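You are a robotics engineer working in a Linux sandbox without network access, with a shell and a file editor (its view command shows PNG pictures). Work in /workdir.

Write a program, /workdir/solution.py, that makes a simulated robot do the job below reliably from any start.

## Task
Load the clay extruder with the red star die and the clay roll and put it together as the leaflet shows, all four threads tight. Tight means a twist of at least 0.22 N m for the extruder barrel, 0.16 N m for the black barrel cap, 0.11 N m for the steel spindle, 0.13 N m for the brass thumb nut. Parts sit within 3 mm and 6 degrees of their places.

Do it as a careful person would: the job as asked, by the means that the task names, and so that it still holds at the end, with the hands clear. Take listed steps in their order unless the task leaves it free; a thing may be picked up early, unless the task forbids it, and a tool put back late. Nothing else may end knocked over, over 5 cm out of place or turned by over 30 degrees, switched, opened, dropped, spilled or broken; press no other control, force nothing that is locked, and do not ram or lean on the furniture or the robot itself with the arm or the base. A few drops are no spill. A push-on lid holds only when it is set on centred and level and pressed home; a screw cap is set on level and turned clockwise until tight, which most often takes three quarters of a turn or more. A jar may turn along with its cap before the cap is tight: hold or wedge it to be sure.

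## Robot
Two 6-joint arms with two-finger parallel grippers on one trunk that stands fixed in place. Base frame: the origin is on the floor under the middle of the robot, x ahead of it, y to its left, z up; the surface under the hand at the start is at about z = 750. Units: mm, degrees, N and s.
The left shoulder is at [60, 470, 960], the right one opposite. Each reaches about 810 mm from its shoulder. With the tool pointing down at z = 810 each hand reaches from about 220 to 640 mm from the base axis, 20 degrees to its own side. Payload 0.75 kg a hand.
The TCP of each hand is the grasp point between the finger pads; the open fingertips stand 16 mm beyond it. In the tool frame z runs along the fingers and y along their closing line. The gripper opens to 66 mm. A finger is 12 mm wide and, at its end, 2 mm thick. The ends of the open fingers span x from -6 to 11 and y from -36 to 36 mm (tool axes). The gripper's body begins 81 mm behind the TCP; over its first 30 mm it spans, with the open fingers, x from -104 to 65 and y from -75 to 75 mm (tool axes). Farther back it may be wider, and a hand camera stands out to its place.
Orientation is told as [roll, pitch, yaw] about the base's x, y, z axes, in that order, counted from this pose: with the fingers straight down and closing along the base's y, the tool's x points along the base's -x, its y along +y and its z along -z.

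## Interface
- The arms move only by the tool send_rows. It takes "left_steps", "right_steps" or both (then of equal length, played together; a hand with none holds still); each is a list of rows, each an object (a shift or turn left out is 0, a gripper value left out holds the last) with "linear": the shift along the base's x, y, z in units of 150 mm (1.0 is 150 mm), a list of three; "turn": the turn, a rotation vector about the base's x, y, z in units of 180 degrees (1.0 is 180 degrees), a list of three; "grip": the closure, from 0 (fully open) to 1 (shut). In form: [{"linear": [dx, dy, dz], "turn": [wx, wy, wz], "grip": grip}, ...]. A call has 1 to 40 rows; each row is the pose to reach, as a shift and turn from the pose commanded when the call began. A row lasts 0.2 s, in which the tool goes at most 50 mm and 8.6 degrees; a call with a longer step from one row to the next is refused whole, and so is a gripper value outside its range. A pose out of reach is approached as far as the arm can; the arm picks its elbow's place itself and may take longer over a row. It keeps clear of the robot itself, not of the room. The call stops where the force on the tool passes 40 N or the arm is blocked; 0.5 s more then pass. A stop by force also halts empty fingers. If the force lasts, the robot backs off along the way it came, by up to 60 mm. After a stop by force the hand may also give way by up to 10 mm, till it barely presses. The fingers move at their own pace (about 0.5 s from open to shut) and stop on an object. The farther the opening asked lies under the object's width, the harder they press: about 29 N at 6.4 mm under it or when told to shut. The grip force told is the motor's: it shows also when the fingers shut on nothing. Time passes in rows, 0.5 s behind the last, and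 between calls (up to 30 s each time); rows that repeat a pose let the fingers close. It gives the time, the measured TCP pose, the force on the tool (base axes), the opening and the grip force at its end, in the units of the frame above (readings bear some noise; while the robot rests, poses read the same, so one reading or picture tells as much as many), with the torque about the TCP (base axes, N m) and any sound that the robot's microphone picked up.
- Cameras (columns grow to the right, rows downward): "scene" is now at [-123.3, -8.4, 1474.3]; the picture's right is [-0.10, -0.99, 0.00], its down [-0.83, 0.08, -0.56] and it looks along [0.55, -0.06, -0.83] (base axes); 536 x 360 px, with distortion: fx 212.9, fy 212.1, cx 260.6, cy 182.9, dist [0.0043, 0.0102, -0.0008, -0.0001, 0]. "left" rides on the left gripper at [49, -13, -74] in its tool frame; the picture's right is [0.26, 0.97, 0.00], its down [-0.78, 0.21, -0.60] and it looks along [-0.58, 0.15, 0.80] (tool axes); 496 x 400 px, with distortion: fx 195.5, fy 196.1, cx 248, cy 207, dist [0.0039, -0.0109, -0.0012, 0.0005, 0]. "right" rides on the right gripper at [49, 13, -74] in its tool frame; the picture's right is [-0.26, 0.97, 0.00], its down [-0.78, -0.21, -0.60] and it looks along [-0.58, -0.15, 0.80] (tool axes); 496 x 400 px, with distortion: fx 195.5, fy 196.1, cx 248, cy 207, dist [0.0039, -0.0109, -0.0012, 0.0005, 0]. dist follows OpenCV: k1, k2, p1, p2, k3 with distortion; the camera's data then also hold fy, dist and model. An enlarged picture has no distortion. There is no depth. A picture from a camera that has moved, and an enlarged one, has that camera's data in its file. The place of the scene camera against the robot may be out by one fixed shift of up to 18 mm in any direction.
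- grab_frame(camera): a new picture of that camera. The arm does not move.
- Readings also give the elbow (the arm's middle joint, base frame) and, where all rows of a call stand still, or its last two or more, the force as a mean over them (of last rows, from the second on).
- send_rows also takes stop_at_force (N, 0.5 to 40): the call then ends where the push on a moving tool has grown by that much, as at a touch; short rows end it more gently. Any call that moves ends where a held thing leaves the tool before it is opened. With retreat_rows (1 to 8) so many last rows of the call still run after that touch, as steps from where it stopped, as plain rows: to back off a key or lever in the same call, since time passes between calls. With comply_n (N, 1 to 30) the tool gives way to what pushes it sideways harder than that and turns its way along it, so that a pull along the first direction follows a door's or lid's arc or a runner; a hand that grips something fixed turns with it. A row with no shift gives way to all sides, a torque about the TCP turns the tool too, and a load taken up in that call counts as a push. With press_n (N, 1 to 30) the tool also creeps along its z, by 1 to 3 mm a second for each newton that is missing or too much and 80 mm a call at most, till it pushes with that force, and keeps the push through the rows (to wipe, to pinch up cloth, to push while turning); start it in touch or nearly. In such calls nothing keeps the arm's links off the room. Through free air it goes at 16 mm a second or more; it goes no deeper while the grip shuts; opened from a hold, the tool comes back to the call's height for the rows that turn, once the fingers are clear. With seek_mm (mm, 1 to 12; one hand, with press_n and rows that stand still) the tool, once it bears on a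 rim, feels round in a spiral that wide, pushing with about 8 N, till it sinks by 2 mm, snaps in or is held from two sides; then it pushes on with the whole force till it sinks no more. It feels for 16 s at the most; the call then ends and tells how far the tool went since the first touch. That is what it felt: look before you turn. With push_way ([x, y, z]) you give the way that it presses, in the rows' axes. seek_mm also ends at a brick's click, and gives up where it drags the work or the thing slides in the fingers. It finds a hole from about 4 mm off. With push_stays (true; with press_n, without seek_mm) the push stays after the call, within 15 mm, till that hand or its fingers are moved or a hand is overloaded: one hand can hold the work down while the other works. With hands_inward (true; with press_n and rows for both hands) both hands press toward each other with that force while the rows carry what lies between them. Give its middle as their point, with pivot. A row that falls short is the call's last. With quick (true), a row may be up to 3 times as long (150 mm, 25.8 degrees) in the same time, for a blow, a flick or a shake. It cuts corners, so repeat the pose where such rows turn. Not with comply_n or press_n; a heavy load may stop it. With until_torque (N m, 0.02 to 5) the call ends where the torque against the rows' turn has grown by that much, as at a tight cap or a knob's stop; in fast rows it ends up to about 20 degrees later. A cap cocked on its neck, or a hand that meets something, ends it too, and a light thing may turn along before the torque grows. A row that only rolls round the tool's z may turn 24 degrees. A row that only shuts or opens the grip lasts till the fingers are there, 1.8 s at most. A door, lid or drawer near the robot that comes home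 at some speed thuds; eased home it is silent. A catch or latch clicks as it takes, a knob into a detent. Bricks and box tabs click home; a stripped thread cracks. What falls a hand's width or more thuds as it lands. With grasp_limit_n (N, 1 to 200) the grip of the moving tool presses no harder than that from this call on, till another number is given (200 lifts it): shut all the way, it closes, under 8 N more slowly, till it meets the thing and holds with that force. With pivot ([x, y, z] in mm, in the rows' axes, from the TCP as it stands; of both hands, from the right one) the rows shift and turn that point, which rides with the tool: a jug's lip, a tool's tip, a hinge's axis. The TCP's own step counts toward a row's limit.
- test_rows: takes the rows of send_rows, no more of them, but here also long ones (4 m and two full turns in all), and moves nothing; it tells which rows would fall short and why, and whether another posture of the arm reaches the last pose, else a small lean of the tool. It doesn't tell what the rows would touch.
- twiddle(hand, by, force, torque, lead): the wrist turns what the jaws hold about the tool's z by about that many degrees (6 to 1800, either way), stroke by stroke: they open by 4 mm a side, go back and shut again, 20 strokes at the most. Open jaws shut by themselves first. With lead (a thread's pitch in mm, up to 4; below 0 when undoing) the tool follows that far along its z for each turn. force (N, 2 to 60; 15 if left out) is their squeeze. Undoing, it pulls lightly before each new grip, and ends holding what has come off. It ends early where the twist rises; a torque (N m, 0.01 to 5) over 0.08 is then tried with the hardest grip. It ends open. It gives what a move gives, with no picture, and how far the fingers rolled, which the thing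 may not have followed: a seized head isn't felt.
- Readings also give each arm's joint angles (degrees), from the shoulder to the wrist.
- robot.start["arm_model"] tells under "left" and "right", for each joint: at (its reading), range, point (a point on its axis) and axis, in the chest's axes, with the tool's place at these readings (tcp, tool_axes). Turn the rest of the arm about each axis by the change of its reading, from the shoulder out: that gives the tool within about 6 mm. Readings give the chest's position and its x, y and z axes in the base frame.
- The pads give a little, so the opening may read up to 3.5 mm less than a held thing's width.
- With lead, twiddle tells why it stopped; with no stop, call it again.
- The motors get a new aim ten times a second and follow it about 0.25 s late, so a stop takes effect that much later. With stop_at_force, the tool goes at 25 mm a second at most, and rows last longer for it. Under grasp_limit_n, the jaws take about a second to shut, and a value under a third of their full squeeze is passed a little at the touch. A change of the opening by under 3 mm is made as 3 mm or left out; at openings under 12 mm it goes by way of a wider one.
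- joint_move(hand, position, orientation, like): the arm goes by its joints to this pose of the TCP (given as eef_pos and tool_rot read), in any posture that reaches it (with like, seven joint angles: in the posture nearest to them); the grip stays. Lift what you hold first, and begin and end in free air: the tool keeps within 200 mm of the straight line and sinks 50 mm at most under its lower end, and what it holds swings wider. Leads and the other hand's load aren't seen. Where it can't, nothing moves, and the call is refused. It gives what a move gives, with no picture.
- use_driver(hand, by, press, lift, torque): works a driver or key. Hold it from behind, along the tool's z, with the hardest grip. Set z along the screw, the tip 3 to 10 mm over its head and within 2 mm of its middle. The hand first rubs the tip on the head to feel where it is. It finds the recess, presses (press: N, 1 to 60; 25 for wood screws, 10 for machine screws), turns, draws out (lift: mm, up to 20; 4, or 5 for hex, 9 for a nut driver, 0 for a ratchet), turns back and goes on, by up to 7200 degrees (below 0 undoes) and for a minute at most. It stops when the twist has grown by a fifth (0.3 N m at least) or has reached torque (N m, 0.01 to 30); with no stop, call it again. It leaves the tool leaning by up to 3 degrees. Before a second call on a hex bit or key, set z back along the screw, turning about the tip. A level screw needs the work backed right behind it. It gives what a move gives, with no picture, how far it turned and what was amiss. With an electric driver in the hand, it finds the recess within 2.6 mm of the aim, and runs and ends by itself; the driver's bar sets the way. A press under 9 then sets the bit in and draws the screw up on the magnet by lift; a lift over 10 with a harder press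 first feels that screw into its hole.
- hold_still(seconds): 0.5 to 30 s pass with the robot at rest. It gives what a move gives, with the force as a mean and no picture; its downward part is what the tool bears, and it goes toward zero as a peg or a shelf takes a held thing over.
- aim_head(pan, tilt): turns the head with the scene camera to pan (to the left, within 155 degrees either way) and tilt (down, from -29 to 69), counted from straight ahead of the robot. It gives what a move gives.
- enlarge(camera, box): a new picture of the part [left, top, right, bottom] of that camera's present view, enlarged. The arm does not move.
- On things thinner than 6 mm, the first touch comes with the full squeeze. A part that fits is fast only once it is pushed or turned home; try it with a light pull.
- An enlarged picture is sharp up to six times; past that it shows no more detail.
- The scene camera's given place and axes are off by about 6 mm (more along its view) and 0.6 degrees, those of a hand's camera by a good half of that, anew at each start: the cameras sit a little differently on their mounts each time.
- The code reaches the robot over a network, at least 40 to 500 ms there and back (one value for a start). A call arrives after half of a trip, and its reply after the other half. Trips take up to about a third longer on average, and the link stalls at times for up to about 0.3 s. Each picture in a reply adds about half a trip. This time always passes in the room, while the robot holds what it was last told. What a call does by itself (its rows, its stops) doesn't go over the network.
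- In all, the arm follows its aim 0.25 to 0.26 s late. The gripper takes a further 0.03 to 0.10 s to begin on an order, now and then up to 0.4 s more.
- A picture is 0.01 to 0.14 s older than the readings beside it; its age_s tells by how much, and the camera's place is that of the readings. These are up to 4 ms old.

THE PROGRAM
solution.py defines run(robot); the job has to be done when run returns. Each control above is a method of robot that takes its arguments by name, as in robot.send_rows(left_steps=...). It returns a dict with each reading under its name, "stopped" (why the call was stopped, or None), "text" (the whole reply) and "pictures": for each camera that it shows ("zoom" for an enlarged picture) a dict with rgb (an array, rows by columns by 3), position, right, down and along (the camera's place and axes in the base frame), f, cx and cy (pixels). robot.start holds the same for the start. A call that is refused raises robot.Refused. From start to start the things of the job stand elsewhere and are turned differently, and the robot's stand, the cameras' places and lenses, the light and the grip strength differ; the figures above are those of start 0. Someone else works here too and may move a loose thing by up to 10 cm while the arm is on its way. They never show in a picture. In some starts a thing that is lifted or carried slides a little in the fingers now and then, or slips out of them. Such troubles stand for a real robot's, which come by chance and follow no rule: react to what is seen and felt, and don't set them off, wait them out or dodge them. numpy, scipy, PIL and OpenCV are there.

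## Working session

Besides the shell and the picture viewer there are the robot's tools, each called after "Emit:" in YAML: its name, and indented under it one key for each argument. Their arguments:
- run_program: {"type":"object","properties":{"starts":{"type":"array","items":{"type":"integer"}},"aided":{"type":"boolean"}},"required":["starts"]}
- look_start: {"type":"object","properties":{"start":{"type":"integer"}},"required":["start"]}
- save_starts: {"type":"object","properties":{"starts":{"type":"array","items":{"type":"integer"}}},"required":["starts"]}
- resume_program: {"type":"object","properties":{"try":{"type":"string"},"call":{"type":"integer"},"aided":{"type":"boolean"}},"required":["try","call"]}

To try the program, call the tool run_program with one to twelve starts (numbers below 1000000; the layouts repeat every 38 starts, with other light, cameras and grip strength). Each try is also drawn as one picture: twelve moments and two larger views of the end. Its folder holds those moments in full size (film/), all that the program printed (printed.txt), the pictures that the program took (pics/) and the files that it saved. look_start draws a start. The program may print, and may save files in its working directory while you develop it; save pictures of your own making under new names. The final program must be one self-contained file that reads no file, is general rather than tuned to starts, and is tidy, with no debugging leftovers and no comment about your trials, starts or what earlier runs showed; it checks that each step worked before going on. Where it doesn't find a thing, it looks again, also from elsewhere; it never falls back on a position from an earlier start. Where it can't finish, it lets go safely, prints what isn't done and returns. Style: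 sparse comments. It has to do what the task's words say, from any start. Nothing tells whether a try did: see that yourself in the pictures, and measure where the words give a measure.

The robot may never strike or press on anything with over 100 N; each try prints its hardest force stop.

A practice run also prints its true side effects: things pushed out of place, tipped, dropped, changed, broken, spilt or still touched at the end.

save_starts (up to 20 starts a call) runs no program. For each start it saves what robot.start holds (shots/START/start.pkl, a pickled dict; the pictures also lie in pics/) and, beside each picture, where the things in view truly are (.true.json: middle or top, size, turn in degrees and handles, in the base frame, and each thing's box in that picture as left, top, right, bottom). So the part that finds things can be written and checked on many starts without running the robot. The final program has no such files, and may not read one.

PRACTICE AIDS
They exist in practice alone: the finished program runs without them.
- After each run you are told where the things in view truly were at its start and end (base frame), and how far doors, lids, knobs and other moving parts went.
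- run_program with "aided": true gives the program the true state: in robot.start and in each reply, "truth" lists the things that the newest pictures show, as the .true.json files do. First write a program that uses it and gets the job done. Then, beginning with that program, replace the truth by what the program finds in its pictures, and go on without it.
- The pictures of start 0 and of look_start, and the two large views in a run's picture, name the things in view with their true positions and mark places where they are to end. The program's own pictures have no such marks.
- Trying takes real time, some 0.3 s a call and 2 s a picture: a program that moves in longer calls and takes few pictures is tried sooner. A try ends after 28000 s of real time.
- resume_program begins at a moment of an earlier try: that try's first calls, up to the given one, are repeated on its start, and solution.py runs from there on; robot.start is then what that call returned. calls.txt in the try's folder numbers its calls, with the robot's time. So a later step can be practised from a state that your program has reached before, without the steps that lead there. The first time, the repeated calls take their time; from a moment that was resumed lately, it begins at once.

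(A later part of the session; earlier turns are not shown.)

```bash
cd /workdir/dev; cat src/80_job.py
```

```text
# ---------------------------------------------------------------- the job

class Step:
    """Heights are those of the part's foot over the stand's: where it enters, is let go and ends.

    Fingers that come within `rim` of the axis land on the host. `slips` long strokes finish a slow-rising thread."""

    def __init__(self, kind, host, focus, entry, rest, seat, turns=0, torque=0.0, twists=(), slips=0, rim=0.0):
        self.kind, self.host, self.focus, self.rim = kind, host, block_corners(*focus), rim
        self.entry, self.rest, self.seat = entry, rest, seat
        self.turns, self.torque, self.twists, self.slips = turns, torque, twists, slips
        self.period = 90 if kind is HANDLE else kind.period


LEANS = (0, -15, 15, -28, -40, -52, -62, -75, -90)
STEPS = [Step(DIE, STAND, (-22, 22, -22, 22, 0, 19), 74, 66, 66, rim=23),
         Step(BARREL, DIE, (-20, 20, -20, 20, 65, 93), 84, 68, 62.2, 3, 0.22, grips(52, 13, 7, LEANS)),
         Step(CLAY, BARREL, (-15, 15, -15, 15, 50, 57), 154, 115, 84, rim=23),
         Step(PISTON, BARREL, (-15, 15, -15, 15, 10, 25), 154, 141.5, 140),
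         Step(CAP, BARREL, (-25, 25, -25, 25, 18, 41), 154, 149, 143, 3, 0.16, grips(48, 18, 9, LEANS)),
         Step(SPINDLE, CAP, (-16, 16, -16, 16, 36, 73), 183, 170.6, 164.6, 4, 0.11, grips(30, 43, 8, LEANS)),
         Step(HANDLE, SPINDLE, (-56, 56, -12, 12, 0, 13), 236.5, 213.5, 213.5),
         Step(NUT, SPINDLE, (-14, 14, -14, 14, 0, 14), 236.5, 231, 225, 6, 0.13, grips(27, 9, 5, LEANS), 3),
         Step(SLIDE, STAND, (-56, 56, -28, 28, 0, 17), 21, 12, 12)]
FOCUS = {STAND: block_corners(-35, 35, -30, 30, 55, 76), **{step.kind: step.focus for step in STEPS}}
STANDING = (0.2, 0.2, 2.5, 4, 4, 0.5)
RAILS = block_corners(-62, 62, -62, 62, 0, 22)
SLIDE_END = pose((0, -15, 0), (0, 0, 90))
SLIDE_WAYS = (((-80, 28), (-80, 8), (-45, 8), (-12, 8), (0, 0)), ((-98, 28), (-98, 15), (-45, 15), (6, 9), (0, 0)))


def groping(count, height):
    """Moves (x, y, z, twist) for a part caught at that height: a hop to the next spot of a spiral, and a rub there."""
    x, y = 1.05 * np.sqrt(count - 1) * np.array([np.cos(2.4 * count), np.sin(2.4 * count)])
    hop = [(x, y, height + z, 0) for z in (4, 4, 2, 0, -2)] if count > 1 else []
    turns = np.linspace(0, 2 * np.pi, 17)[1:]
    sway = 2.5 * np.sqrt(np.abs(np.sin(turns / 2)))
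    z, twist = max(height - 4.5, -4), min(3 + count, 6)
    return hop + [(x + r * np.cos(1.5 * a), y + r * np.sin(1.5 * a), z, twist * np.sin(2 * a))
                  for r, a in zip(sway, turns)]


class Job(Hands):
    def __init__(self, robot):
        super().__init__(robot)
        self.square, self.to_turn, self.signs, self.slips = 0.0, 0.0, 0, 0
        self.tried, self.unseen, self.felt = [], [], []

    def goal(self, kind, height):
        return self.room.places[STAND] @ shift(z=height) @ (SLIDE_END if kind is SLIDE else spin(2, self.square))

    def turned(self, tools, angle, centre=None):
        centre = self.room.places[STAND][:3, 3] if centre is None else centre
        return pose(centre) @ spin(2, angle) @ pose(-centre) @ tools

    # ------------------------------------------------------------ planning

    def placings(self, arm, grip, step):
        """How the arm can bring a part in this grip to its place, or None."""
        solids = self.room.obstacles(arm, [step.kind], parked=True)
        places = self.goal(step.kind, step.rest) @ spin(2, np.arange(0, 360, step.period or 6))
        tools = places @ grip.tool
        if step.kind is SLIDE:
            paths = np.array([[T @ shift(x, 0, z) @ grip.tool for x, z in way] for T, way in zip(places, SLIDE_WAYS)])
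            return self.stance(arm, grip, np.concatenate([paths, raised_by(tools, 8, 30)[:, None]], 1), solids, (0, 5))
        paths = np.stack([shift(z=step.entry - step.rest + 18) @ tools, tools, raised_by(tools, 20, 40)], 1)
        twisting = awkwardness(arm.postures(self.turned(tools, -45))).min(-1) if step.turns else 0.0
        return self.stance(arm, grip, paths, solids, 0.5 * np.minimum(twisting, 4))

    def ways_to_pick(self, place, choices):
        """(cost, stance) for each of the choices (cost, arm, grip) that can take a thing there, best first."""
        ways = [(cost, self.pickings(arm, grip, place)) for cost, arm, grip in choices]
        return sorted([(cost + stance.cost, stance) for cost, stance in ways if stance], key=first)

    def plan(self, step, straight=True):
        """How to take the part, if at all, and where to put it down first if it does not go straight to its place."""
        kind, place = step.kind, self.room.places[step.kind]
        anyhow = [(grip.cost + self.tried.count((arm, grip)), arm, grip) for arm in self.arms for grip in kind.grips]
        placings = [(cost, self.placings(arm, grip, step)) for cost, arm, grip in anyhow if grip not in kind.spare]
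        finals = sorted([(cost + 2 * s.cost, s.arm, s.grip) for cost, s in placings if s], key=first)
        if not finals:
            raise Trouble(f"neither hand can put the {kind.name} in its place")
        best = min([(cost, stance, None) for cost, stance in self.ways_to_pick(place, finals) if straight],
                   key=first, default=(np.inf, None, None))
        firsts = self.ways_to_pick(place, anyhow)[:8] if best[0] > finals[0][0] + 9 else []
        for extra, between in self.restings(kind) if firsts else ():
            downs = self.ways_to_pick(between, [(cost + extra + 4, s.arm, s.grip) for cost, s in firsts])
            if downs and downs[0][0] + finals[0][0] + 1 < best[0]:
                cost, down = downs[0]
                nexts = self.ways_to_pick(between, finals[:14])
                cost += nexts[0][0] if nexts else 60
                if cost < best[0]:
                    best = (cost, next(s for _, s in firsts if (s.arm, s.grip) == (down.arm, down.grip)), down)
        note("plan", kind, best[0], finals[0][0], *((best[1].arm.name, best[1].grip.pitch, best[1].grip.tool[:3, 3]) if best[1] else ()), best[2] and best[2].tools[-1][:3, 3])
        return best[1:]

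    def strokes(self, step):
        """The arm and grip with the longest easy stroke: a stance whose poses run clockwise."""
        best = None
        for arm, grip in itertools.product(self.arms, step.twists):
            solids = self.room.obstacles(arm, [step.kind], parked=True)
            tools = self.goal(step.kind, step.seat) @ spin(2, -np.arange(0, 360, 5)) @ grip.tool
            high = shift(z=step.rest - step.seat) @ tools
            postures = [arm.postures(T).swapaxes(0, 1) for T in (tools, high, raised_by(high, 20, 40))]
            for q, upper, away in zip(*postures):
                cost = np.maximum.reduce([awkwardness(q), awkwardness(upper), awkwardness(away)])
                cost[~(np.abs(np.roll(q, -1, 0) - q).max(1) < 14)] = np.inf
                good = np.isfinite(cost)
                if good.any():
                    cost[good] += np.where(self.room.arm_gaps(arm, q[good], grip.opening, solids) > 0.5, 0, np.inf)
                for count in (25, 19, 15, 11, 8, 6):
                    runs = (np.arange(72)[:, None] + np.arange(count)) % 72
                    total = cost[runs].max(1) + grip.cost / 2 + 45 / count + self.tried.count((arm, grip))
                    if total.min() < (np.inf if best is None else best.cost):
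                        run = runs[total.argmin()]
                        best = Stance(arm, grip, total.min(), tools[run], q[run])
        if best is None:
            raise Trouble(f"neither hand can turn the {step.kind.name}")
        note("strokes", best.arm.name, best.grip.pitch, best.cost, 5 * len(best.tools) - 5, best.joints[0], best.joints[-1])
        return best

    # ------------------------------------------------------------ looking at the assembly

    def find_axis(self, arm, kind, near):
        """Looks at a part of the assembly and moves the whole to where that is seen."""
        self.viewpoint(arm, kind, FOCUS[kind], near)
        place, middle = self.room.places[kind], FOCUS[kind].mean(0)
        support, seen = self.look(arm, kind, [place], 7, FOCUS[kind]).find(kind.shape, [place], 7, STANDING)
        if support < 0.45:
            raise Trouble(f"the {kind.name} is not where it should be")
        self.move_assembly(shift(*(carry(seen, middle) - carry(place, middle))[:2]))

    def find_rails(self, arm, near):
        """Fits the stand's foot, and makes sure at which end of the rails the stop is."""
        self.viewpoint(arm, STAND, RAILS, near)
        stand = self.room.places[STAND]
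        look = self.look(arm, STAND, [stand], 9, RAILS)
        support, seen = look.find(STAND.shape, [stand @ spin(2, yaw) for yaw in (0, -2, 2, -4, 4)], 7, STANDING)
        if support < 0.45:
            raise Trouble("the stand's rails are not to be seen")
        self.move_assembly(seen @ inv(stand))
        if self.perched is None and faces_back(look.view, look.screens, seen):
            self.room.places[STAND] = seen @ spin(2, 180)
            raise Trouble("the stand faces the other way")

    def find_square(self, arm):
        """Sees how the spindle's square is turned."""
        look = self.look(arm, SPINDLE, [self.room.places[SPINDLE]], 2, SQUARE.corners)
        _, place = look.fit(SPINDLE.shape, self.room.places[SPINDLE], (0.2, 0.2, 0.2, 1, 1, 1), (1.5, 0.8, 0.45))
        fits = [look.fit(SQUARE, place @ spin(2, yaw), (0.1, 0.1, 8, 0.6, 0.6, 0.6), (1, 0.6, 0.4, 0.25, 0.25))
                for yaw in range(0, 90, 6)]
        support, seen = max(fits, key=first)
        note("square", support, wrap(heading((inv(self.goal(SPINDLE, 0)) @ seen)[:3, 0]), 90), heading(seen[:3, 0]), truth(self, SPINDLE))
        if support > 0.6:
            self.square += wrap(heading((inv(self.goal(SPINDLE, 0)) @ seen)[:3, 0]), 90)

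    def find_slide(self):
        """(support, pose) of the slide near the rails, by what it hides of the stand and the board."""
        place = self.room.places[STAND]
        look = self.look(self.head, STAND, [place], 25, RAILS)
        look.screens = self.room.things([STAND, SLIDE])
        view, stand = look.view, look.find(STAND.shape, [place], 5, STANDING)[1]
        points = carry(stand, plane_grid((70, 115), 1.0, 13.0)).reshape(-1, 3)
        on_board = (np.abs(carry(inv(self.board.frame), points)[:, :2]) < BOARD_HALF - 12).all(1)
        points = points[on_board & in_sight(view, points, look.screens + [(STAND.shape, stand)])]
        pale = view.sample(view.project(points)[None], paints(view.rgb, self.board.colour(view))["pale"])[0]

        def covered(T):
            return pale[SLIDE.shape.hides(carry(inv(T), points), carry(inv(T), view.eye), -0.6)]

        def merit(T):
            """What the picture leaves open goes by where the slide was pushed to."""
            return np.sum(covered(T) - 0.4) - 4 * min(SLIDE.distance(T, home), 10)

        seen = home = stand @ shift(z=12) @ SLIDE_END
        along, aside = [shift(x) for x in range(-45, 10)], [shift(y=y) for y in range(-8, 9)]
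        turns, finely = spin(2, np.arange(-12, 12.1, 1.5)), [shift(x / 2) for x in range(-8, 9)]
        for moves in (along, turns, aside, turns, aside, finely):
            seen = max((seen @ move for move in moves), key=merit)
        return covered(seen).sum() / max(len(covered(seen)), 500), place @ inv(stand) @ seen

    def hues(self, view, T):
        """The log ratios red/green and green/blue over a patch round this pose, by the scene camera."""
        return true_tones(view.sample(view.project(carry(T, plane_grid((9, 9), 1.0, 0.0)))), self.board.wood)[1:]

    def seen_in_place(self, step):
        """(support, pose) of a part on the assembly by the scene camera; clay and piston are told by colour alone."""
        kind, goal = step.kind, self.goal(step.kind, step.seat)
        if kind is SLIDE:
            return self.find_slide()
        if kind in (CLAY, PISTON):
            barrel = self.room.places[BARREL]
            red, yellow = self.hues(self.look(self.head, BARREL, [barrel], 0).view, barrel @ shift(z=92))
            return np.mean((yellow > red / 5.5) & (yellow < red) if kind is CLAY else yellow >= red), goal
        goal = self.room.places[kind] if kind in self.built else goal
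        turns = range(0, kind.period or 1, 5)
        guesses = [goal @ pose((0, 0, z), (0, 0, yaw)) for z in (0, -2, 2, 4, 6, 8, 10, 12) for yaw in turns]
        look = self.look(self.head, kind, guesses, 5)
        support, seen = look.find(kind.shape, guesses, 1.5, (0.5, 0.5, 3, 0.7, 0.7, 2))
        if kind is DIE:
            support *= np.mean(self.hues(look.view, seen @ shift(z=18))[0] > 0.15)
        return support, seen

    def check_not_fallen(self, kind, found, least=0.6):
        """A part that should be in its place but is more clearly found elsewhere is loose again."""
        note("fallen?", kind, found[0], least)
        if found[0] > least:
            self.built.remove(kind)
            self.room.places[kind] = found[1]
            raise Trouble(f"the {kind.name} did not stay in its place")

    def inspect(self, step):
        """Checks that a part which the hand has left is in its place."""
        kind = step.kind
        self.survey()
        support, seen = self.seen_in_place(step)
        off = inv(self.goal(kind, step.seat)) @ seen
        note("inspect", kind, support, off[:3, 3], heading(off[:, 0]), truth(self, kind))
        askew = kind is SLIDE and (not -2.2 < off[0, 3] < 4 or abs(off[1, 3]) > 3.5 or abs(heading(off[:, 0])) > 6)
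        if support < 0.5:
            self.check_not_fallen(kind, self.seek(kind))
            self.unseen.append(kind)
        elif askew or off[2, 3] > {DIE: 5.5, HANDLE: 6.5}.get(kind, np.inf):
            self.built.remove(kind)
            self.room.places[kind], self.perched = seen, kind if off[0, 3] > -38 else None
            raise Trouble(f"the {kind.name} is not seated")

    def take_stock(self, step):
        """After a mishap the part may have fallen off its place, or into it."""
        kind, survey = step.kind, self.survey()
        if kind in self.built:
            support = self.seen_in_place(step)[0]
            found = self.seek(kind) if support < 0.6 else survey.find(kind)
            self.check_not_fallen(kind, found, min(support + 0.1, 0.6) if step.turns else 0.6)
        elif kind is not self.perched and survey.scores.get(kind, 0.0) < 0.6:
            support, seen = self.seen_in_place(step)
            note("in place?", kind, support)
            if support > 0.66:
                self.count_in(step, seen if kind is HANDLE else self.goal(kind, step.seat))

    def count_in(self, step, place):
        self.built.append(step.kind)
        self.room.places[step.kind] = place @ shift(z=step.seat - (inv(self.room.places[STAND]) @ place)[2, 3])
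        self.to_turn, self.felt, self.signs, self.slips = 360.0 * step.turns, [0.0, 0.0], 0, 0

    # ------------------------------------------------------------ putting in

    def placing(self, arm, grip, step):
        stance = self.placings(arm, grip, step)
        if stance is None:
            raise Trouble(f"the {step.kind.name} cannot be put in place as it is held")
        return stance

    def fetch(self, step):
        """Takes the part in a grip in which it can go in, by way of the board if need be; gives the arm."""
        kind = step.kind
        for _ in range(4):
            score = self.survey().scores.get(kind, 0.0)
            if kind is not self.perched and score < (0.55 if len(self.tried) > 1 else 0.3):
                score, place = self.seek(kind)
                if score < 0.35:
                    raise Trouble(f"the {kind.name} is nowhere to be seen")
                self.room.places[kind] = place
            taking, down = self.plan(step)
            if taking is None:
                self.shove(kind)
                continue
            self.tried.append((taking.arm, taking.grip))
            if down is None and kind is SLIDE:
                self.make_way(taking.arm)
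                self.find_rails(taking.arm, self.placing(taking.arm, taking.grip, step).joints[0])
            self.pick(taking)
            if down is None:
                return taking.arm
            self.put_down(down)
        raise Trouble(f"no good grip on the {kind.name} was found")

    def bring(self, arm, step):
        """Takes the held part to just before its place; gives the tool's poses on the way in."""
        if step.kind is not SLIDE:
            self.find_axis(arm, step.host, self.placing(arm, arm.held, step).joints[0])
        if step.kind is HANDLE:
            self.find_square(arm)
        stance = self.placing(arm, arm.held, step)
        note("placing", stance.cost, stance.joints[1])
        self.go(arm, stance.joints[0])
        self.check_hold(arm)
        return stance.tools[:-1] @ inv(stance.grip.tool) @ arm.held.tool

    def insert(self, arm, tool, depth):
        """Lowers the held part by `depth` to the tool's pose, groping where it catches; gives that pose as felt."""
        foot = inv(arm.held.tool)[:3, 3]

        def off():
            return carry(arm.tool, foot) - carry(tool, foot)

        for above, stride in ((8, 6), (4, 3)):
            if off()[2] > depth + above + 1:
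                arm.line(nudged(tool, (0, 0, depth + above)), stride)
        arm.settle(nudged(tool, (0, 0, depth + 2.5)), 0.9, foot)
        note("over", off(), turn_between(tool, arm.tool))
        catches, lowest = 0, off()[2]
        home, inside = min(depth / 4, 3), 4 if arm.held.kind is HANDLE else max(depth - 5, 4)
        while lowest > 1.2 and catches < (1 if lowest < home else 2 if lowest < 2.5 else 4 if lowest < inside else 14):
            if catches:
                moves = groping(catches, lowest)
            else:
                moves = [(0, 0, z, 0) for z in np.linspace(lowest, max(lowest - 7, -3), 4)[1:]]
            arm.trace([nudged(tool, move[:3], move[3] * UP, carry(tool, foot)) for move in moves])
            note("down", catches, off(), turn_between(tool, arm.tool), arm.reading("force"))
            if off()[2] > max(lowest - 1.5, 1.2):
                catches += 1
                continue
            lowest = off()[2]
            if catches:
                tool = nudged(tool, off() * [0.8, 0.8, 0], turn_between(tool, arm.tool) * UP, carry(tool, foot))
            catches = 0
        return tool

    @staticmethod
    def let_settle(arm):
        """Opens the fingers for a moment, so that the part lies flat on what is under it."""
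        arm.relax()
        arm.follow([arm.width + 7, 0])
        if not arm.held.fits(arm.width):
            raise Trouble(f"the fingers lost the {arm.held.kind.name}")

    def draw_out(self, arm, way):
        for T in way[:-1][1::-1]:
            arm.line(T, 8)
            if norm((T - arm.tool)[:3, 3]) > 14:
                self.abandon(arm, "does not come out again")

    def push_slide(self, arm, way):
        """Takes the slide in just over the rails, sets it down and pushes it to the stop midway between them."""
        stand, foot = self.room.places[STAND], inv(arm.held.tool)[:3, 3]
        aside, onward = stand[:3, 0], stand[:3, 1]
        for number, T in enumerate(way[1:4]):
            arm.line(T, 7)
            if norm((T - arm.tool)[:2, 3]) > 10:
                self.draw_out(arm, way)
                raise Trouble("the slide catches on its way in")
            if number < 2:
                arm.settle(T, 1.8, foot, 0.5)
        lift = way[3][2, 3] - way[4][2, 3]
        tool = self.insert(arm, nudged(way[3], -lift * UP), lift - 3.5)
        self.let_settle(arm)
        reached = steer = 0.0
        for pushed in range(0, 38, 4):
            shares = np.r_[np.linspace(0, 1, 9)[1:], 1]
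            sways = steer + 1.5 * np.sin(2 * np.pi * shares) * (pushed < 8)
            arm.trace([nudged(tool, (pushed + 4 * share) * onward + sway * aside - 2 * UP)
                       for share, sway in zip(shares, sways)])
            before, reached = reached, (arm.tool - tool)[:3, 3] @ onward
            steer = np.clip(steer - 0.9 * (inv(stand) @ arm.carried)[0, 3], -3.5, 3.5)
            note("slide", pushed + 4, reached, (inv(self.room.places[STAND]) @ arm.carried)[:3, 3], arm.reading("force"), truth(self, SLIDE))
            if pushed and reached < before + 1.5 and (reached < pushed - 9 or norm(arm.reading("force")) > 24):
                break
        arm.trace(2 * [nudged(tool, (reached + 5.5) * onward + steer * aside - UP)])
        return way[-1]

    def is_in(self, arm, step, goal, depth):
        """Whether the part in the fingers has gone far enough to be let go."""
        if not arm.held.fits(arm.width):
            self.abandon(arm, "has slid in the fingers")
        if step.kind is not SLIDE:
            self.measure_hold(arm, 0.22 if step.kind is PISTON else 0.1)
        off = inv(goal) @ arm.carried
        tilt = angle_between(off[:3, 2], UP)
        note("rest", off[:3, 3], tilt, truth(self, step.kind))
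        if step.kind is SLIDE and abs(off[0, 3]) > 10:
            return False
        return off[2, 3] < np.clip(0.48 * depth, 3.5, 6) and tilt < 11

    def put_in(self, arm, step):
        kind = step.kind
        for _ in range(3):
            way, depth = self.bring(arm, step), step.entry - step.rest
            fingers = carry(arm.held.tool, hand_points(arm.width)[0])
            short = depth - fingers[norm(fingers[:, :2]) < step.rim, 2].min(initial=depth)
            note("short", short)
            if kind is SLIDE:
                tool = self.push_slide(arm, way)
            else:
                tool = self.insert(arm, shift(z=short) @ way[-1], depth - short)
                arm.relax()
            goal = tool @ inv(arm.held.tool)
            if self.is_in(arm, step, goal, depth - short):
                break
            self.draw_out(arm, way)
        else:
            raise Trouble(f"the {kind.name} does not go in")
        width, middle = arm.width + 9 if kind is PISTON else arm.held.opening, carry(arm.carried, kind.shape.middle)
        arm.held = None
        self.count_in(step, goal)
        if step.turns:
            self.room.places[kind] = goal
            self.start_thread(arm, middle)
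        elif kind is SLIDE:
            arm.grip(width)
        self.let_go(arm, width)

    # ------------------------------------------------------------ screwing

    def swing_path(self, arm, q, tool, start, end, centre=None):
        """Postures for the tool turned about the assembly's axis, as far as the arm can follow."""
        path = []
        for T in self.turned(tool, np.linspace(start, end, int(abs(end - start) / 7.6) + 2)[1:], centre):
            last, q = q, arm.posture_near(T, q)
            if not (np.isfinite(awkwardness(q)) and np.abs(q - last).max() < 30):
                break
            path.append(q)
        return path or [arm.joints]

    def start_thread(self, arm, centre):
        """Turns the part a little in the grip that brought it, as far as there is room."""
        before = arm.tool
        path = [arm.joints] + self.swing_path(arm, arm.joints, shift(z=-2) @ before, 0, -75, centre)
        gaps = self.room.arm_gaps(arm, path, arm.width + 16, self.room.obstacles(arm, self.built))
        arm.follow(path[:np.r_[gaps < min(gaps[0] - 1, 4), True].argmax()])
        self.to_turn += turn_between(before, arm.tool)[2]

    def thread_height(self, step):
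        return step.seat + (step.rest - step.seat) * max(self.to_turn, 0) / (360 * step.turns)

    def turns_due(self, step, span, slip):
        """Long strokes while the thread is known to run free, then short ones till the twist is felt."""
        while self.signs < (1 if step.slips else 3):
            if self.to_turn < -500:
                self.to_turn = 0.0
                raise Trouble(f"the {step.kind.name} does not get tight")
            yield min(self.to_turn - 20, span) if self.to_turn > 40 and self.felt[-1] < step.torque else 10.0
            self.signs += self.signs_of_twist(step) if self.to_turn < -25 else 0
        while self.slips < step.slips:
            self.slips += 1
            yield min(span, slip)

    def screw(self, step):
        kind, stance = step.kind, self.strokes(step)
        arm, grip, span = stance.arm, stance.grip, 5.0 * (len(stance.tools) - 1)
        self.tried.append((arm, grip))
        self.make_way(arm)
        arm.grip(grip.opening)
        start = inv(self.goal(kind, step.seat)) @ stance.tools[0]
        self.room.places[kind] = self.goal(kind, self.thread_height(step))
        self.find_axis(arm, kind, stance.joints[0])
        tool = self.room.places[kind] @ start
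        self.go(arm, arm.line_path(raised_by(tool, 20, 40), stance.joints[0], 99)[-1])
        arm.line(raised_by(tool, 3, 3), 8)
        arm.settle(tool, 2.0, upright=0.6)
        angle, lift, felt, free = 0.0, 0.0, self.felt, 3 * [arm.IDLE_TORQUE]
        for turn in self.turns_due(step, span, min(25 + 0.4 * abs(grip.pitch), 42)):
            path = []
            if angle == 0 or angle + turn > span or self.slips:
                tool = self.goal(kind, self.thread_height(step) + lift) @ start
                path = self.swing_path(arm, arm.joints, tool, -angle, 0)
                path, angle = [grip.opening] + path + path[-1:] + [0], 0.0
            q = path[-2] if path else arm.joints
            turning = self.swing_path(arm, q, shift(z=-1.5) @ tool, -angle, -angle - turn)
            arm.follow(path + turning + 2 * turning[-1:])
            if not grip.fits(arm.width):
                raise Trouble(f"the {kind.name} is not between the fingers")
            angle, self.to_turn = angle + turn, self.to_turn - turn
            off = (arm.tool - self.turned(self.goal(kind, self.thread_height(step)) @ start, -angle))[:3, 3]
            if path:
                lift = np.clip(lift - 0.4 * off[2], -5, 5)
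            if turn > 40 and self.to_turn > 0:  # fingers that grip short of the axis push the stand on
                closing = arm.tool[:3, 1]
                self.move_assembly(shift(*max(off @ closing - 2, 0) * closing[:2]))
            if self.to_turn < -25 and norm(off[:2]) > (6 if self.slips else 10):
                break  # so tight that the stand goes along
            torque = arm.reading("ft_torque")[2]
            felt.append(torque - np.median(free))
            if felt[-1] < 0.4 * step.torque + 0.03 and self.to_turn > 0:
                free.append(torque)
            note("stroke", self.to_turn, arm.width, torque, felt[-1], off, truth(self, kind, arm.name) if self.to_turn < 25 else "")
        note("free", np.median(free))
        arm.grip(grip.opening)
        self.let_go(arm, grip.opening)
        self.to_turn, self.room.places[kind] = 0.0, self.goal(kind, step.seat)
        if kind is SPINDLE:
            self.find_axis(arm, kind, arm.joints)
            self.find_square(arm)

    def signs_of_twist(self, step):
        """3 if the last torques plainly show a tight thread, 1 if they point to it. They ebb before they are read."""
        needed, felt = step.torque, self.felt
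        if felt[-1] > 2 * needed + 0.15:
            return 3
        return int((len(felt) > 5 and np.mean(felt[-4:]) > needed + 0.04)
                   or (len(felt) > 12 and np.mean(felt[-10:]) > 0.6 * needed and max(felt[-10:]) > needed + 0.03)
                   or (self.to_turn < -300 and np.mean(felt[-25:]) > 0.35 * needed))

    # ------------------------------------------------------------ the steps as wholes

    def teeters(self, kind):
        """Whether a round part lies on its side at the table's rim, from where a jolt could roll it to the floor."""
        place = self.room.places.get(kind)
        if place is None or kind.period or abs(place[2, 2]) > 0.5:
            return False
        return carry(inv(self.board.frame) @ place, kind.shape.middle)[0] < 3 - BOARD_HALF[0]

    def secure(self, step):
        """Moves a teetering part onto the board."""
        def attempt(again):
            if again:
                self.free_hands()
            self.survey()
            if self.teeters(step.kind):
                taking, down = self.plan(step, straight=False)
                if down is None:
                    raise Trouble(f"the {step.kind.name} cannot be moved to a safer spot")
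                self.tried.append((taking.arm, taking.grip))
                self.pick(taking)
                self.put_down(down)

        self.tried = []
        with contextlib.suppress(Trouble):
            retrying(attempt, range(3))
        self.free_hands()

    def finish(self, step):
        """Does a step, anew after each mishap."""
        def attempt(again):
            if again:
                self.free_hands()
                self.take_stock(step)
            if step.kind not in self.built:
                self.put_in(self.fetch(step), step)
            if step.turns:
                self.screw(step)
            self.inspect(step)

        self.tried, self.blanks = [], []
        retrying(attempt, range(9))


def run(robot):
    job, to_do = Job(robot), list(STEPS)
    try:
        job.get_ready()
        for step in STEPS:
            if job.teeters(step.kind):
                job.secure(step)
        while to_do:
            job.finish(to_do[0])
            del to_do[0]
        if job.unseen:
            print(f"All steps were made, but not seen in place: {', '.join(kind.name for kind in job.unseen)}.")
        else:
            print("The extruder is loaded and put together.")
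    except Trouble as trouble:
        print(f"Stopped, because {trouble}. Not done: {', '.join(step.kind.name for step in to_do)}.")
    if job.room is not None:
        with contextlib.suppress(Trouble):
            job.free_hands()
```

```bash
cd /workdir/dev; cat src/40_parts.py; cat hooks.py dev.py t15.py
```

```text
# ---------------------------------------------------------------- the parts, each with z up as assembled

class Grip:
    """The fingers close along the part's y, on its point (x, 0, height), and their tips reach beyond that point."""

    def __init__(self, width, height, reach, pitch, x=0.0, cost=0.0, frame=np.eye(4), play=16):
        self.width, self.pitch, self.cost = width, pitch, cost
        self.opening = min(Arm.OPEN, width + play)
        self.kind = None
        self.tool = (frame @ shift(x, 0, height) @ spin(1, pitch) @ TOOL_DOWN
                     @ shift(-2.5 * abs(np.sin(np.radians(pitch))), 0, reach - FINGER_TIP))

    def measured(self, tool, place):
        """This grip as it has come out."""
        grip = copy.copy(self)
        grip.tool = inv(place) @ tool
        return grip

    def slip(self, other):
        """How far the part moves from this grip to the other."""
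        corners = self.kind.shape.corners
        return norm(carry(self.tool @ inv(other.tool), corners) - corners).max()

    def fits(self, width):
        return abs(width - self.width + 1.2) < 2.8


class Kind:
    """A part. Rests are the tilts at which it lies, shaky ones those at which it may land after a fall.

    Spare grips serve only to move it to a handier spot."""

    def __init__(self, name, shape, colour, rests, grips=(), spare=(), period=0, squeeze=200.0, shaky=()):
        self.name, self.shape, self.colour = name, shape, colour
        self.grips, self.spare = [*grips, *spare], spare
        self.period, self.squeeze = period, squeeze
        self.rests = [self.resting(tilt) for tilt in (*rests, *shaky)]
        self.firm_rests = self.rests[:len(rests)]
        self.turns = spin(2, np.arange(0, 360, period or 15))
        for grip in self.grips:
            grip.kind = self

    def lyings(self, spot, rests):
        """Poses with the middle at that spot, turned every way."""
        turns = [spin(2, yaw) @ rest for rest in rests for yaw in (
            [0] if self.upright(rest) else np.arange(0, self.period or 360, 6))]
        return [pose(spot - carry(T, self.shape.middle)) @ T for T in turns]

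    def distance(self, A, B):
        return norm(carry(A, self.shape.middle) - carry(B, self.shape.middle))

    def upright(self, T):
        """Whether this is a round thing that stands on an end."""
        return abs(T[2, 2]) > 0.99 and not self.period

    def resting(self, tilt):
        T = spin(1, tilt) @ pose(-self.shape.middle)
        return shift(z=-carry(T, self.shape.corners)[:, 2].min()) @ T


def grips(width, height, reach, pitches, cost=0.0, x=0.0, best=0):
    """A fan of grips; leaning ones sit higher, so that the fingertips stay level."""
    return [Grip(width, height + 3 * abs(np.sin(np.radians(2 * pitch))), reach, pitch, x,
                 cost + abs(abs(pitch) - best) / 30) for pitch in pitches]


def from_below(width, height):
    """Grips on a part that is upside down; the leaning ones can lay it on its side."""
    return [Grip(width, height, 5, pitch, cost=3) for pitch in (132, -141, 180)]


FINGER_TIP = 16.0
FROM_ABOVE = (0, -15, 15, -28, 28, -40, -52)
LEANING = (-28, -40, -52)
ACROSS = (-90, 90, -75, 75, -60, 60, -105, 105, -120, 120)
SLANTING = (-45, 45, -135, 135)

STAND = Kind("stand", Shape(
    [(20, 62, 74), (7, 12, 52, 49), (7, 12, 52, -49)],
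    [(-79.6, 79.6, -60, 60, 0, 12), (-59.7, 59.7, -28, 28, 52, 62), (28, 34, -40.5, 40.5, 12, 17),
     (-34, -28, -40.5, 40.5, 12, 17), (-34, 34, 40.5, 46, 12, 19.5)],
    [circle(11.7, 74), circle(10.2, 72.5)], 2), "green", [0], period=360)
DIE = Kind("red star die", Shape([(18.6, 8, 18), (9.6, 0, 8)]), "red", [0, 180, 90, 42],
           grips(37, 14, 5, FROM_ABOVE), grips(37, 13, 7, ACROSS, 2, best=90) + from_below(37, 10))
BARREL = Kind("barrel", Shape([(26, 0, 26), (18, 26, 92)], marks=[circle(20.9, 0), circle(14.7, 92)]), "grey",
              [97, 0, 180], grips(36, 50, 10, ACROSS, best=80) + grips(36, 72, 10, ACROSS, 0.7, best=80)
              + grips(36, 78, 10, FROM_ABOVE, 0.5) + grips(36, 66, 5, SLANTING + (-90, 90), 3, best=90))
CLAY = Kind("clay roll", Shape([(13.9, 2, 54), (12, 0, 56)], marks=[circle(12, 0), circle(12, 56)], rims=False),
            "clay", [0, 90], grips(28, 48, 6, FROM_ABOVE) + grips(28, 38, 8, ACROSS, 1, best=75), squeeze=4.0)
PISTON = Kind("piston", Shape([(14.5, 0, 12), (7, 12, 24)]), "brass", [0, 90, 112, 180],
              grips(14, 19, 5, (0, -15, 15, 28)) + grips(14, 19.5, 5, LEANING, x=2.5),
              grips(29, 7, 7, ACROSS, 2, best=90) + grips(29, 5, 7, LEANING, 2, best=90) + from_below(29, 5))
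CAP = Kind("barrel cap", Shape([(23.9, 0, 33), (10.9, 33, 40)], [], [circle(6.8, 40), circle(18.8, 0)], 0.8), "black",
           [0, 90, 180], grips(48, 22, 9, FROM_ABOVE) + grips(48, 18, 10, ACROSS, 2, best=90), from_below(48, 18))
SPINDLE = Kind("spindle", Shape([(4.5, 0, 37), (14.9, 37, 49), (5.6, 49, 59), (2.9, 59, 72)]), "grey", [90, -90],
               grips(30, 43, 8, ACROSS + SLANTING, best=75),
               grips(30, 43, 8, (-38, 38, -142, 142), 2, best=75)
               + grips(9, 27, 6, (-90, 90, -65, 65, -115, 115), 7, best=90)
               + [Grip(12, 12, 3, 0, cost=2, frame=shift(z=43) @ spin(0, side), play=30) for side in (-90, 90)],
               shaky=(117.5, 74.5))
HANDLE = Kind("handle bar", Shape([], [(-55, 55, -11, 11, 0, 12.3)], [rectangle(-5.4, 5.4, -5.4, 5.4, 12.3)], 1.2),
              "orange", [0], [grip for pitches, cost, x in (
                  ((0, -15, 15, 28, 34), 0, 0), ((-28,), 1, 0), ((28, 34), 1.5, -18), ((34,), 3, -32), ((-40,), 4, -18),
                  ((-40, -52), 6, -32), ((-52,), 9, -42)) for grip in grips(22, 7, 5, pitches, cost, x)], period=180)
NUT = Kind("thumb nut", Shape([(13.2, 0, 13)], marks=[circle(3.3, 13), circle(4.5, 0)]), "brass", [0, 90, 180],
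           grips(27, 7.5, 5, FROM_ABOVE), grips(27, 6.5, 7, ACROSS, 2, best=90) + from_below(27, 4))
SLIDE = Kind("catch slide", Shape([], [(-55.2, 55.2, -27, 27, 0, 16.3)], [rectangle(-51.2, 51.2, -23, 23, 16)], 2.4),
             "white", [0], [grip for pitches, cost in (((-28, -40), 0), ((-46,), 1), ((-52,), 4))
                            for grip in grips(54, 10.5, 5, pitches, cost, -46)],
             grips(54, 9, 5, FROM_ABOVE), period=180)
BLUE_DIE = Kind("blue die", DIE.shape, "blue", [0])
YELLOW_DIE = Kind("yellow die", DIE.shape, "yellow", [0])
BLADES = grips(0, 0, 0, FROM_ABOVE)
BRIDGE = Solid([STAND.shape.pieces[k] for k in (0, 1, 2, 4)])
SQUARE_CORNERS, SQUARE_EDGES = tapered_square((4.9, 49), (4.9, 58), (3.1, 60.6))
SQUARE = detail(Solid([SQUARE_CORNERS, drum_corners(2.9, 59, 72)]),
                Shape([], [(-5, 5, -5, 5, 49, 61)], SQUARE_EDGES, rims=False))
LOOKALIKES = {PISTON: NUT, NUT: PISTON}
LOOSE = (SLIDE, HANDLE, BLUE_DIE, YELLOW_DIE, DIE, CLAY, CAP, BARREL, NUT, PISTON, SPINDLE)
import pickle, time, os
np.set_printoptions(precision=2,suppress=True,linewidth=200)
_LOG=open('log.txt','w')
def log(*a):
    print(*[round(x,2) if isinstance(x,float) else x for x in a],file=_LOG,flush=True)
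_call=Link.call
def _c(self,name,**k):
    self.count=getattr(self,'count',0)+1
    r=_call(self,name,**k)
    if 'truth' in r:
        self.truth=getattr(self,'truth',{t['name']:t for t in self.robot.start.get('truth',[])}); self.truth.update({t['name']:t for t in r['truth']})
    if r.get('stopped') or name in('twiddle',): log('   #',self.count,name,'stopped:',r.get('stopped'))
    extra=[l for l in r['text'].split('\n') if not l.startswith(('left_','right_','chest','head','time_s','taken')) and 'times;' not in l and 'stops so far' not in l and not l.startswith('stopped') and 'joints allow' not in l]
    if extra: log('   #',self.count,name,extra)
    return r
Link.call=_c
def _gs(self):
    d=dict(self.__dict__); d.pop('robot'); d['state']={k:v for k,v in d['state'].items() if k!='pictures'}; return d
Link.__getstate__=_gs
class _P(pickle.Pickler):
    def persistent_id(self,o):
        if isinstance(o,(Kind,Solid)): return next((n for n,v in globals().items() if v is o and n.isupper()),None)
        return o.__name__ if isinstance(o,type) and globals().get(o.__name__) is o else None
    def reducer_override(self,o):
        t=type(o)
        if not isinstance(o,(type,tuple)) and globals().get(t.__name__) is t and t.__module__==__name__:
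            st=o.__getstate__(); return (object.__new__,(t,),st)
        return NotImplemented
def dump(o,n):
    with open(n,'wb') as f: _P(f).dump(o)
def load(n):
    u=type('U',(pickle.Unpickler,),{'persistent_load':lambda s,i:globals()[i]})(open(n,'rb')); return u.load()
def resume(robot,f):
    st=load(f); link=st[0]; link.robot=robot; link.state.update(robot.start); link.count=getattr(link,'count',0)
    return st
def truth_pose(link,board,name):
    b=link.truth['extruder ware board']; t=link.truth[name]
    W=board.frame@inv(pose([b['centre'][0],b['centre'][1],760],(0,0,b['yaw']+90)))
    return W@pose(t['centre'],(0,0,t['yaw']))
def overlay(view,items,scale=1,screens=()):
    im=cv2.resize(view.rgb,None,fx=scale,fy=scale,interpolation=cv2.INTER_CUBIC)
    for k,(shape,T) in enumerate(items):
        uv=drawn(shape,T,view,screens)[1]
        for p in (uv+.5)*scale-.5: cv2.circle(im,(int(p[0]*16),int(p[1]*16)),18,[(0,255,255),(255,0,255),(0,255,0)][k%3],-1,cv2.LINE_AA,4)
    return im
NAMES={STAND:'extruder stand',DIE:'red star die',BARREL:'extruder barrel',CLAY:'red clay roll',PISTON:'brass piston',CAP:'black barrel cap',SPINDLE:'steel spindle',HANDLE:'orange handle bar',NUT:'brass thumb nut',SLIDE:'white catch slide',BLUE_DIE:'blue round die',YELLOW_DIE:'yellow square die'}
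JOB=[None]; PICS=[0]; _SV=[]
def true_place(link,board,kind):
    t=link.truth[NAMES[kind]]; T=truth_pose(link,board,NAMES[kind])
    if kind is SLIDE: T=T@spin(2,90)
    tilt=t.get('tilt',0)
    if tilt>60: T=T@spin(1,-tilt if kind is SPINDLE else tilt)
    return T@pose(-kind.shape.middle)
def truth(h,kind,cam='scene'):
    if not h.link.robot.start.get('truth'): return ''
    h.link.truth.pop(NAMES[kind],None); h.link.shoot(cam); t=h.link.truth.get(NAMES[kind]); s=h.link.truth['extruder stand']
    return 'unseen' if t is None else f"T({t['centre'][0]-s['centre'][0]:.0f},{t['centre'][1]-s['centre'][1]:.0f}) z{t['foot_top_z'][0]-760:.0f}-{t['foot_top_z'][1]-760:.0f} yaw{t['yaw']:.0f} tilt{t['tilt']}"
def note(*a):
    h=JOB[0]
    if a[0]=='survey':
        k,sc,T=a[1:]; d=''
        if T is not None and NAMES[k] in getattr(h.link,'truth',{}):
            e=norm((carry(T,k.shape.middle)-carry(true_place(h.link,h.board,k),k.shape.middle))); d=f'[{e:.0f}]' if e>4 else ''
        _SV.append(f"{k.name.split()[-1][:3]}{sc:.2f}{d}"); return
    if _SV: log('survey',*_SV); _SV.clear()
    log(f"{getattr(h.link,'count',0)}|{h.link.state['time_s']:.0f}" if h else '',*[x.name if isinstance(x,Kind) else x for x in a])
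def snap(view,items,tag,screens=()):
    cv2.imwrite(f'v{PICS[0]:03d}_{tag}.jpg',overlay(view,items,screens=screens)[...,::-1]); PICS[0]+=1
import sys
_look,_find=Hands.look,Look.find
def _l(self,camera,kind,*a,**k):
    L=_look(self,camera,kind,*a,**k); L.kind=kind; L.n=PICS[0]; PICS[0]+=1; L.by=sys._getframe(1).f_code.co_name; L.finds=[]
    v=copy.copy(L.view); L.plain=v
    if L.by in('find_square','seen_in_place'): cv2.imwrite(f'v{L.n:03d}_{kind.name.split()[-1]}.jpg',v.rgb[...,::-1]); dump((v,L.screens,kind,L.by,L.across,L.axes,[],dict(self.room.places)),f'v{L.n:03d}.pkl')
    L.places=dict(self.room.places)
    return L
def _fi(L,shape,guesses,span,spread):
    s,T=_find(L,shape,guesses,span,spread)
    if hasattr(L,'n'):
        kind=next(k for k in (L.kind,*NAMES) if k.shape is shape)
        note('look',f'v{L.n}',kind,round(s,2),*(['wide'] if len(guesses)>20 else [turn_between(guesses[0],T).round(1)]),(carry(T,shape.middle)-carry(guesses[0],shape.middle)).round(1))
        L.finds.append((kind,np.array(guesses[:40]),span,spread,s,T))
        best=max(L.finds,key=lambda f:f[4])
        cv2.imwrite(f'v{L.n:03d}_{L.kind.name.split()[-1]}.jpg',overlay(L.view,[(best[0].shape,best[5])],screens=L.screens)[...,::-1])
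        dump((L.plain,L.screens,L.kind,L.by,L.across,L.axes,L.finds,L.places),f'v{L.n:03d}.pkl')
    return s,T
Hands.look,Look.find=_l,_fi
_Sinit=Survey.__init__
def _si(self,room,view,wood):
    _Sinit(self,room,view,wood); cv2.imwrite(f'v{PICS[0]:03d}_survey.jpg',view.rgb[...,::-1]); dump((copy.copy(view).__dict__.__class__({k:v for k,v in view.__dict__.items() if k not in('shading','fields')}),wood,room.frame,list(room.fixed),dict(room.places),list(JOB[0].built) if JOB[0] else [],getattr(JOB[0].link,'truth',None) if JOB[0] else None),f's{PICS[0]:03d}.pkl'); PICS[0]+=1
Survey.__init__=_si
def save(h,name): dump((h.link,h),name+'.pkl'); note('SAVED',name)
def cont(robot,f):
    h=resume(robot,'/workdir/runs/'+f+'.pkl')[1]; JOB[0]=h; return h
import traceback
_note=note
def note(*a):
    if a[0]=='TROUBLE': a=a+('/'.join(f"{f.name}" for f in traceback.extract_tb(a[1].__traceback__)[2:]),type(a[1]).__name__)
    _note(*a)
_init,_finish,_ready=Job.__init__,Job.finish,Job.get_ready
def _i(self,robot): JOB[0]=self; _init(self,robot)
def _f(self,step):
    note('absent',step.kind,self.seen_in_place(step)[0])
    _finish(self,step); save(self,step.kind.name.split()[-1])
def _g(self): _ready(self); save(self,'start')
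Job.__init__,Job.finish,Job.get_ready=_i,_f,_g
_run=run
def run(robot):
    _run(robot); h=JOB[0]; note('END',*[truth(h,s.kind) for s in STEPS])
```

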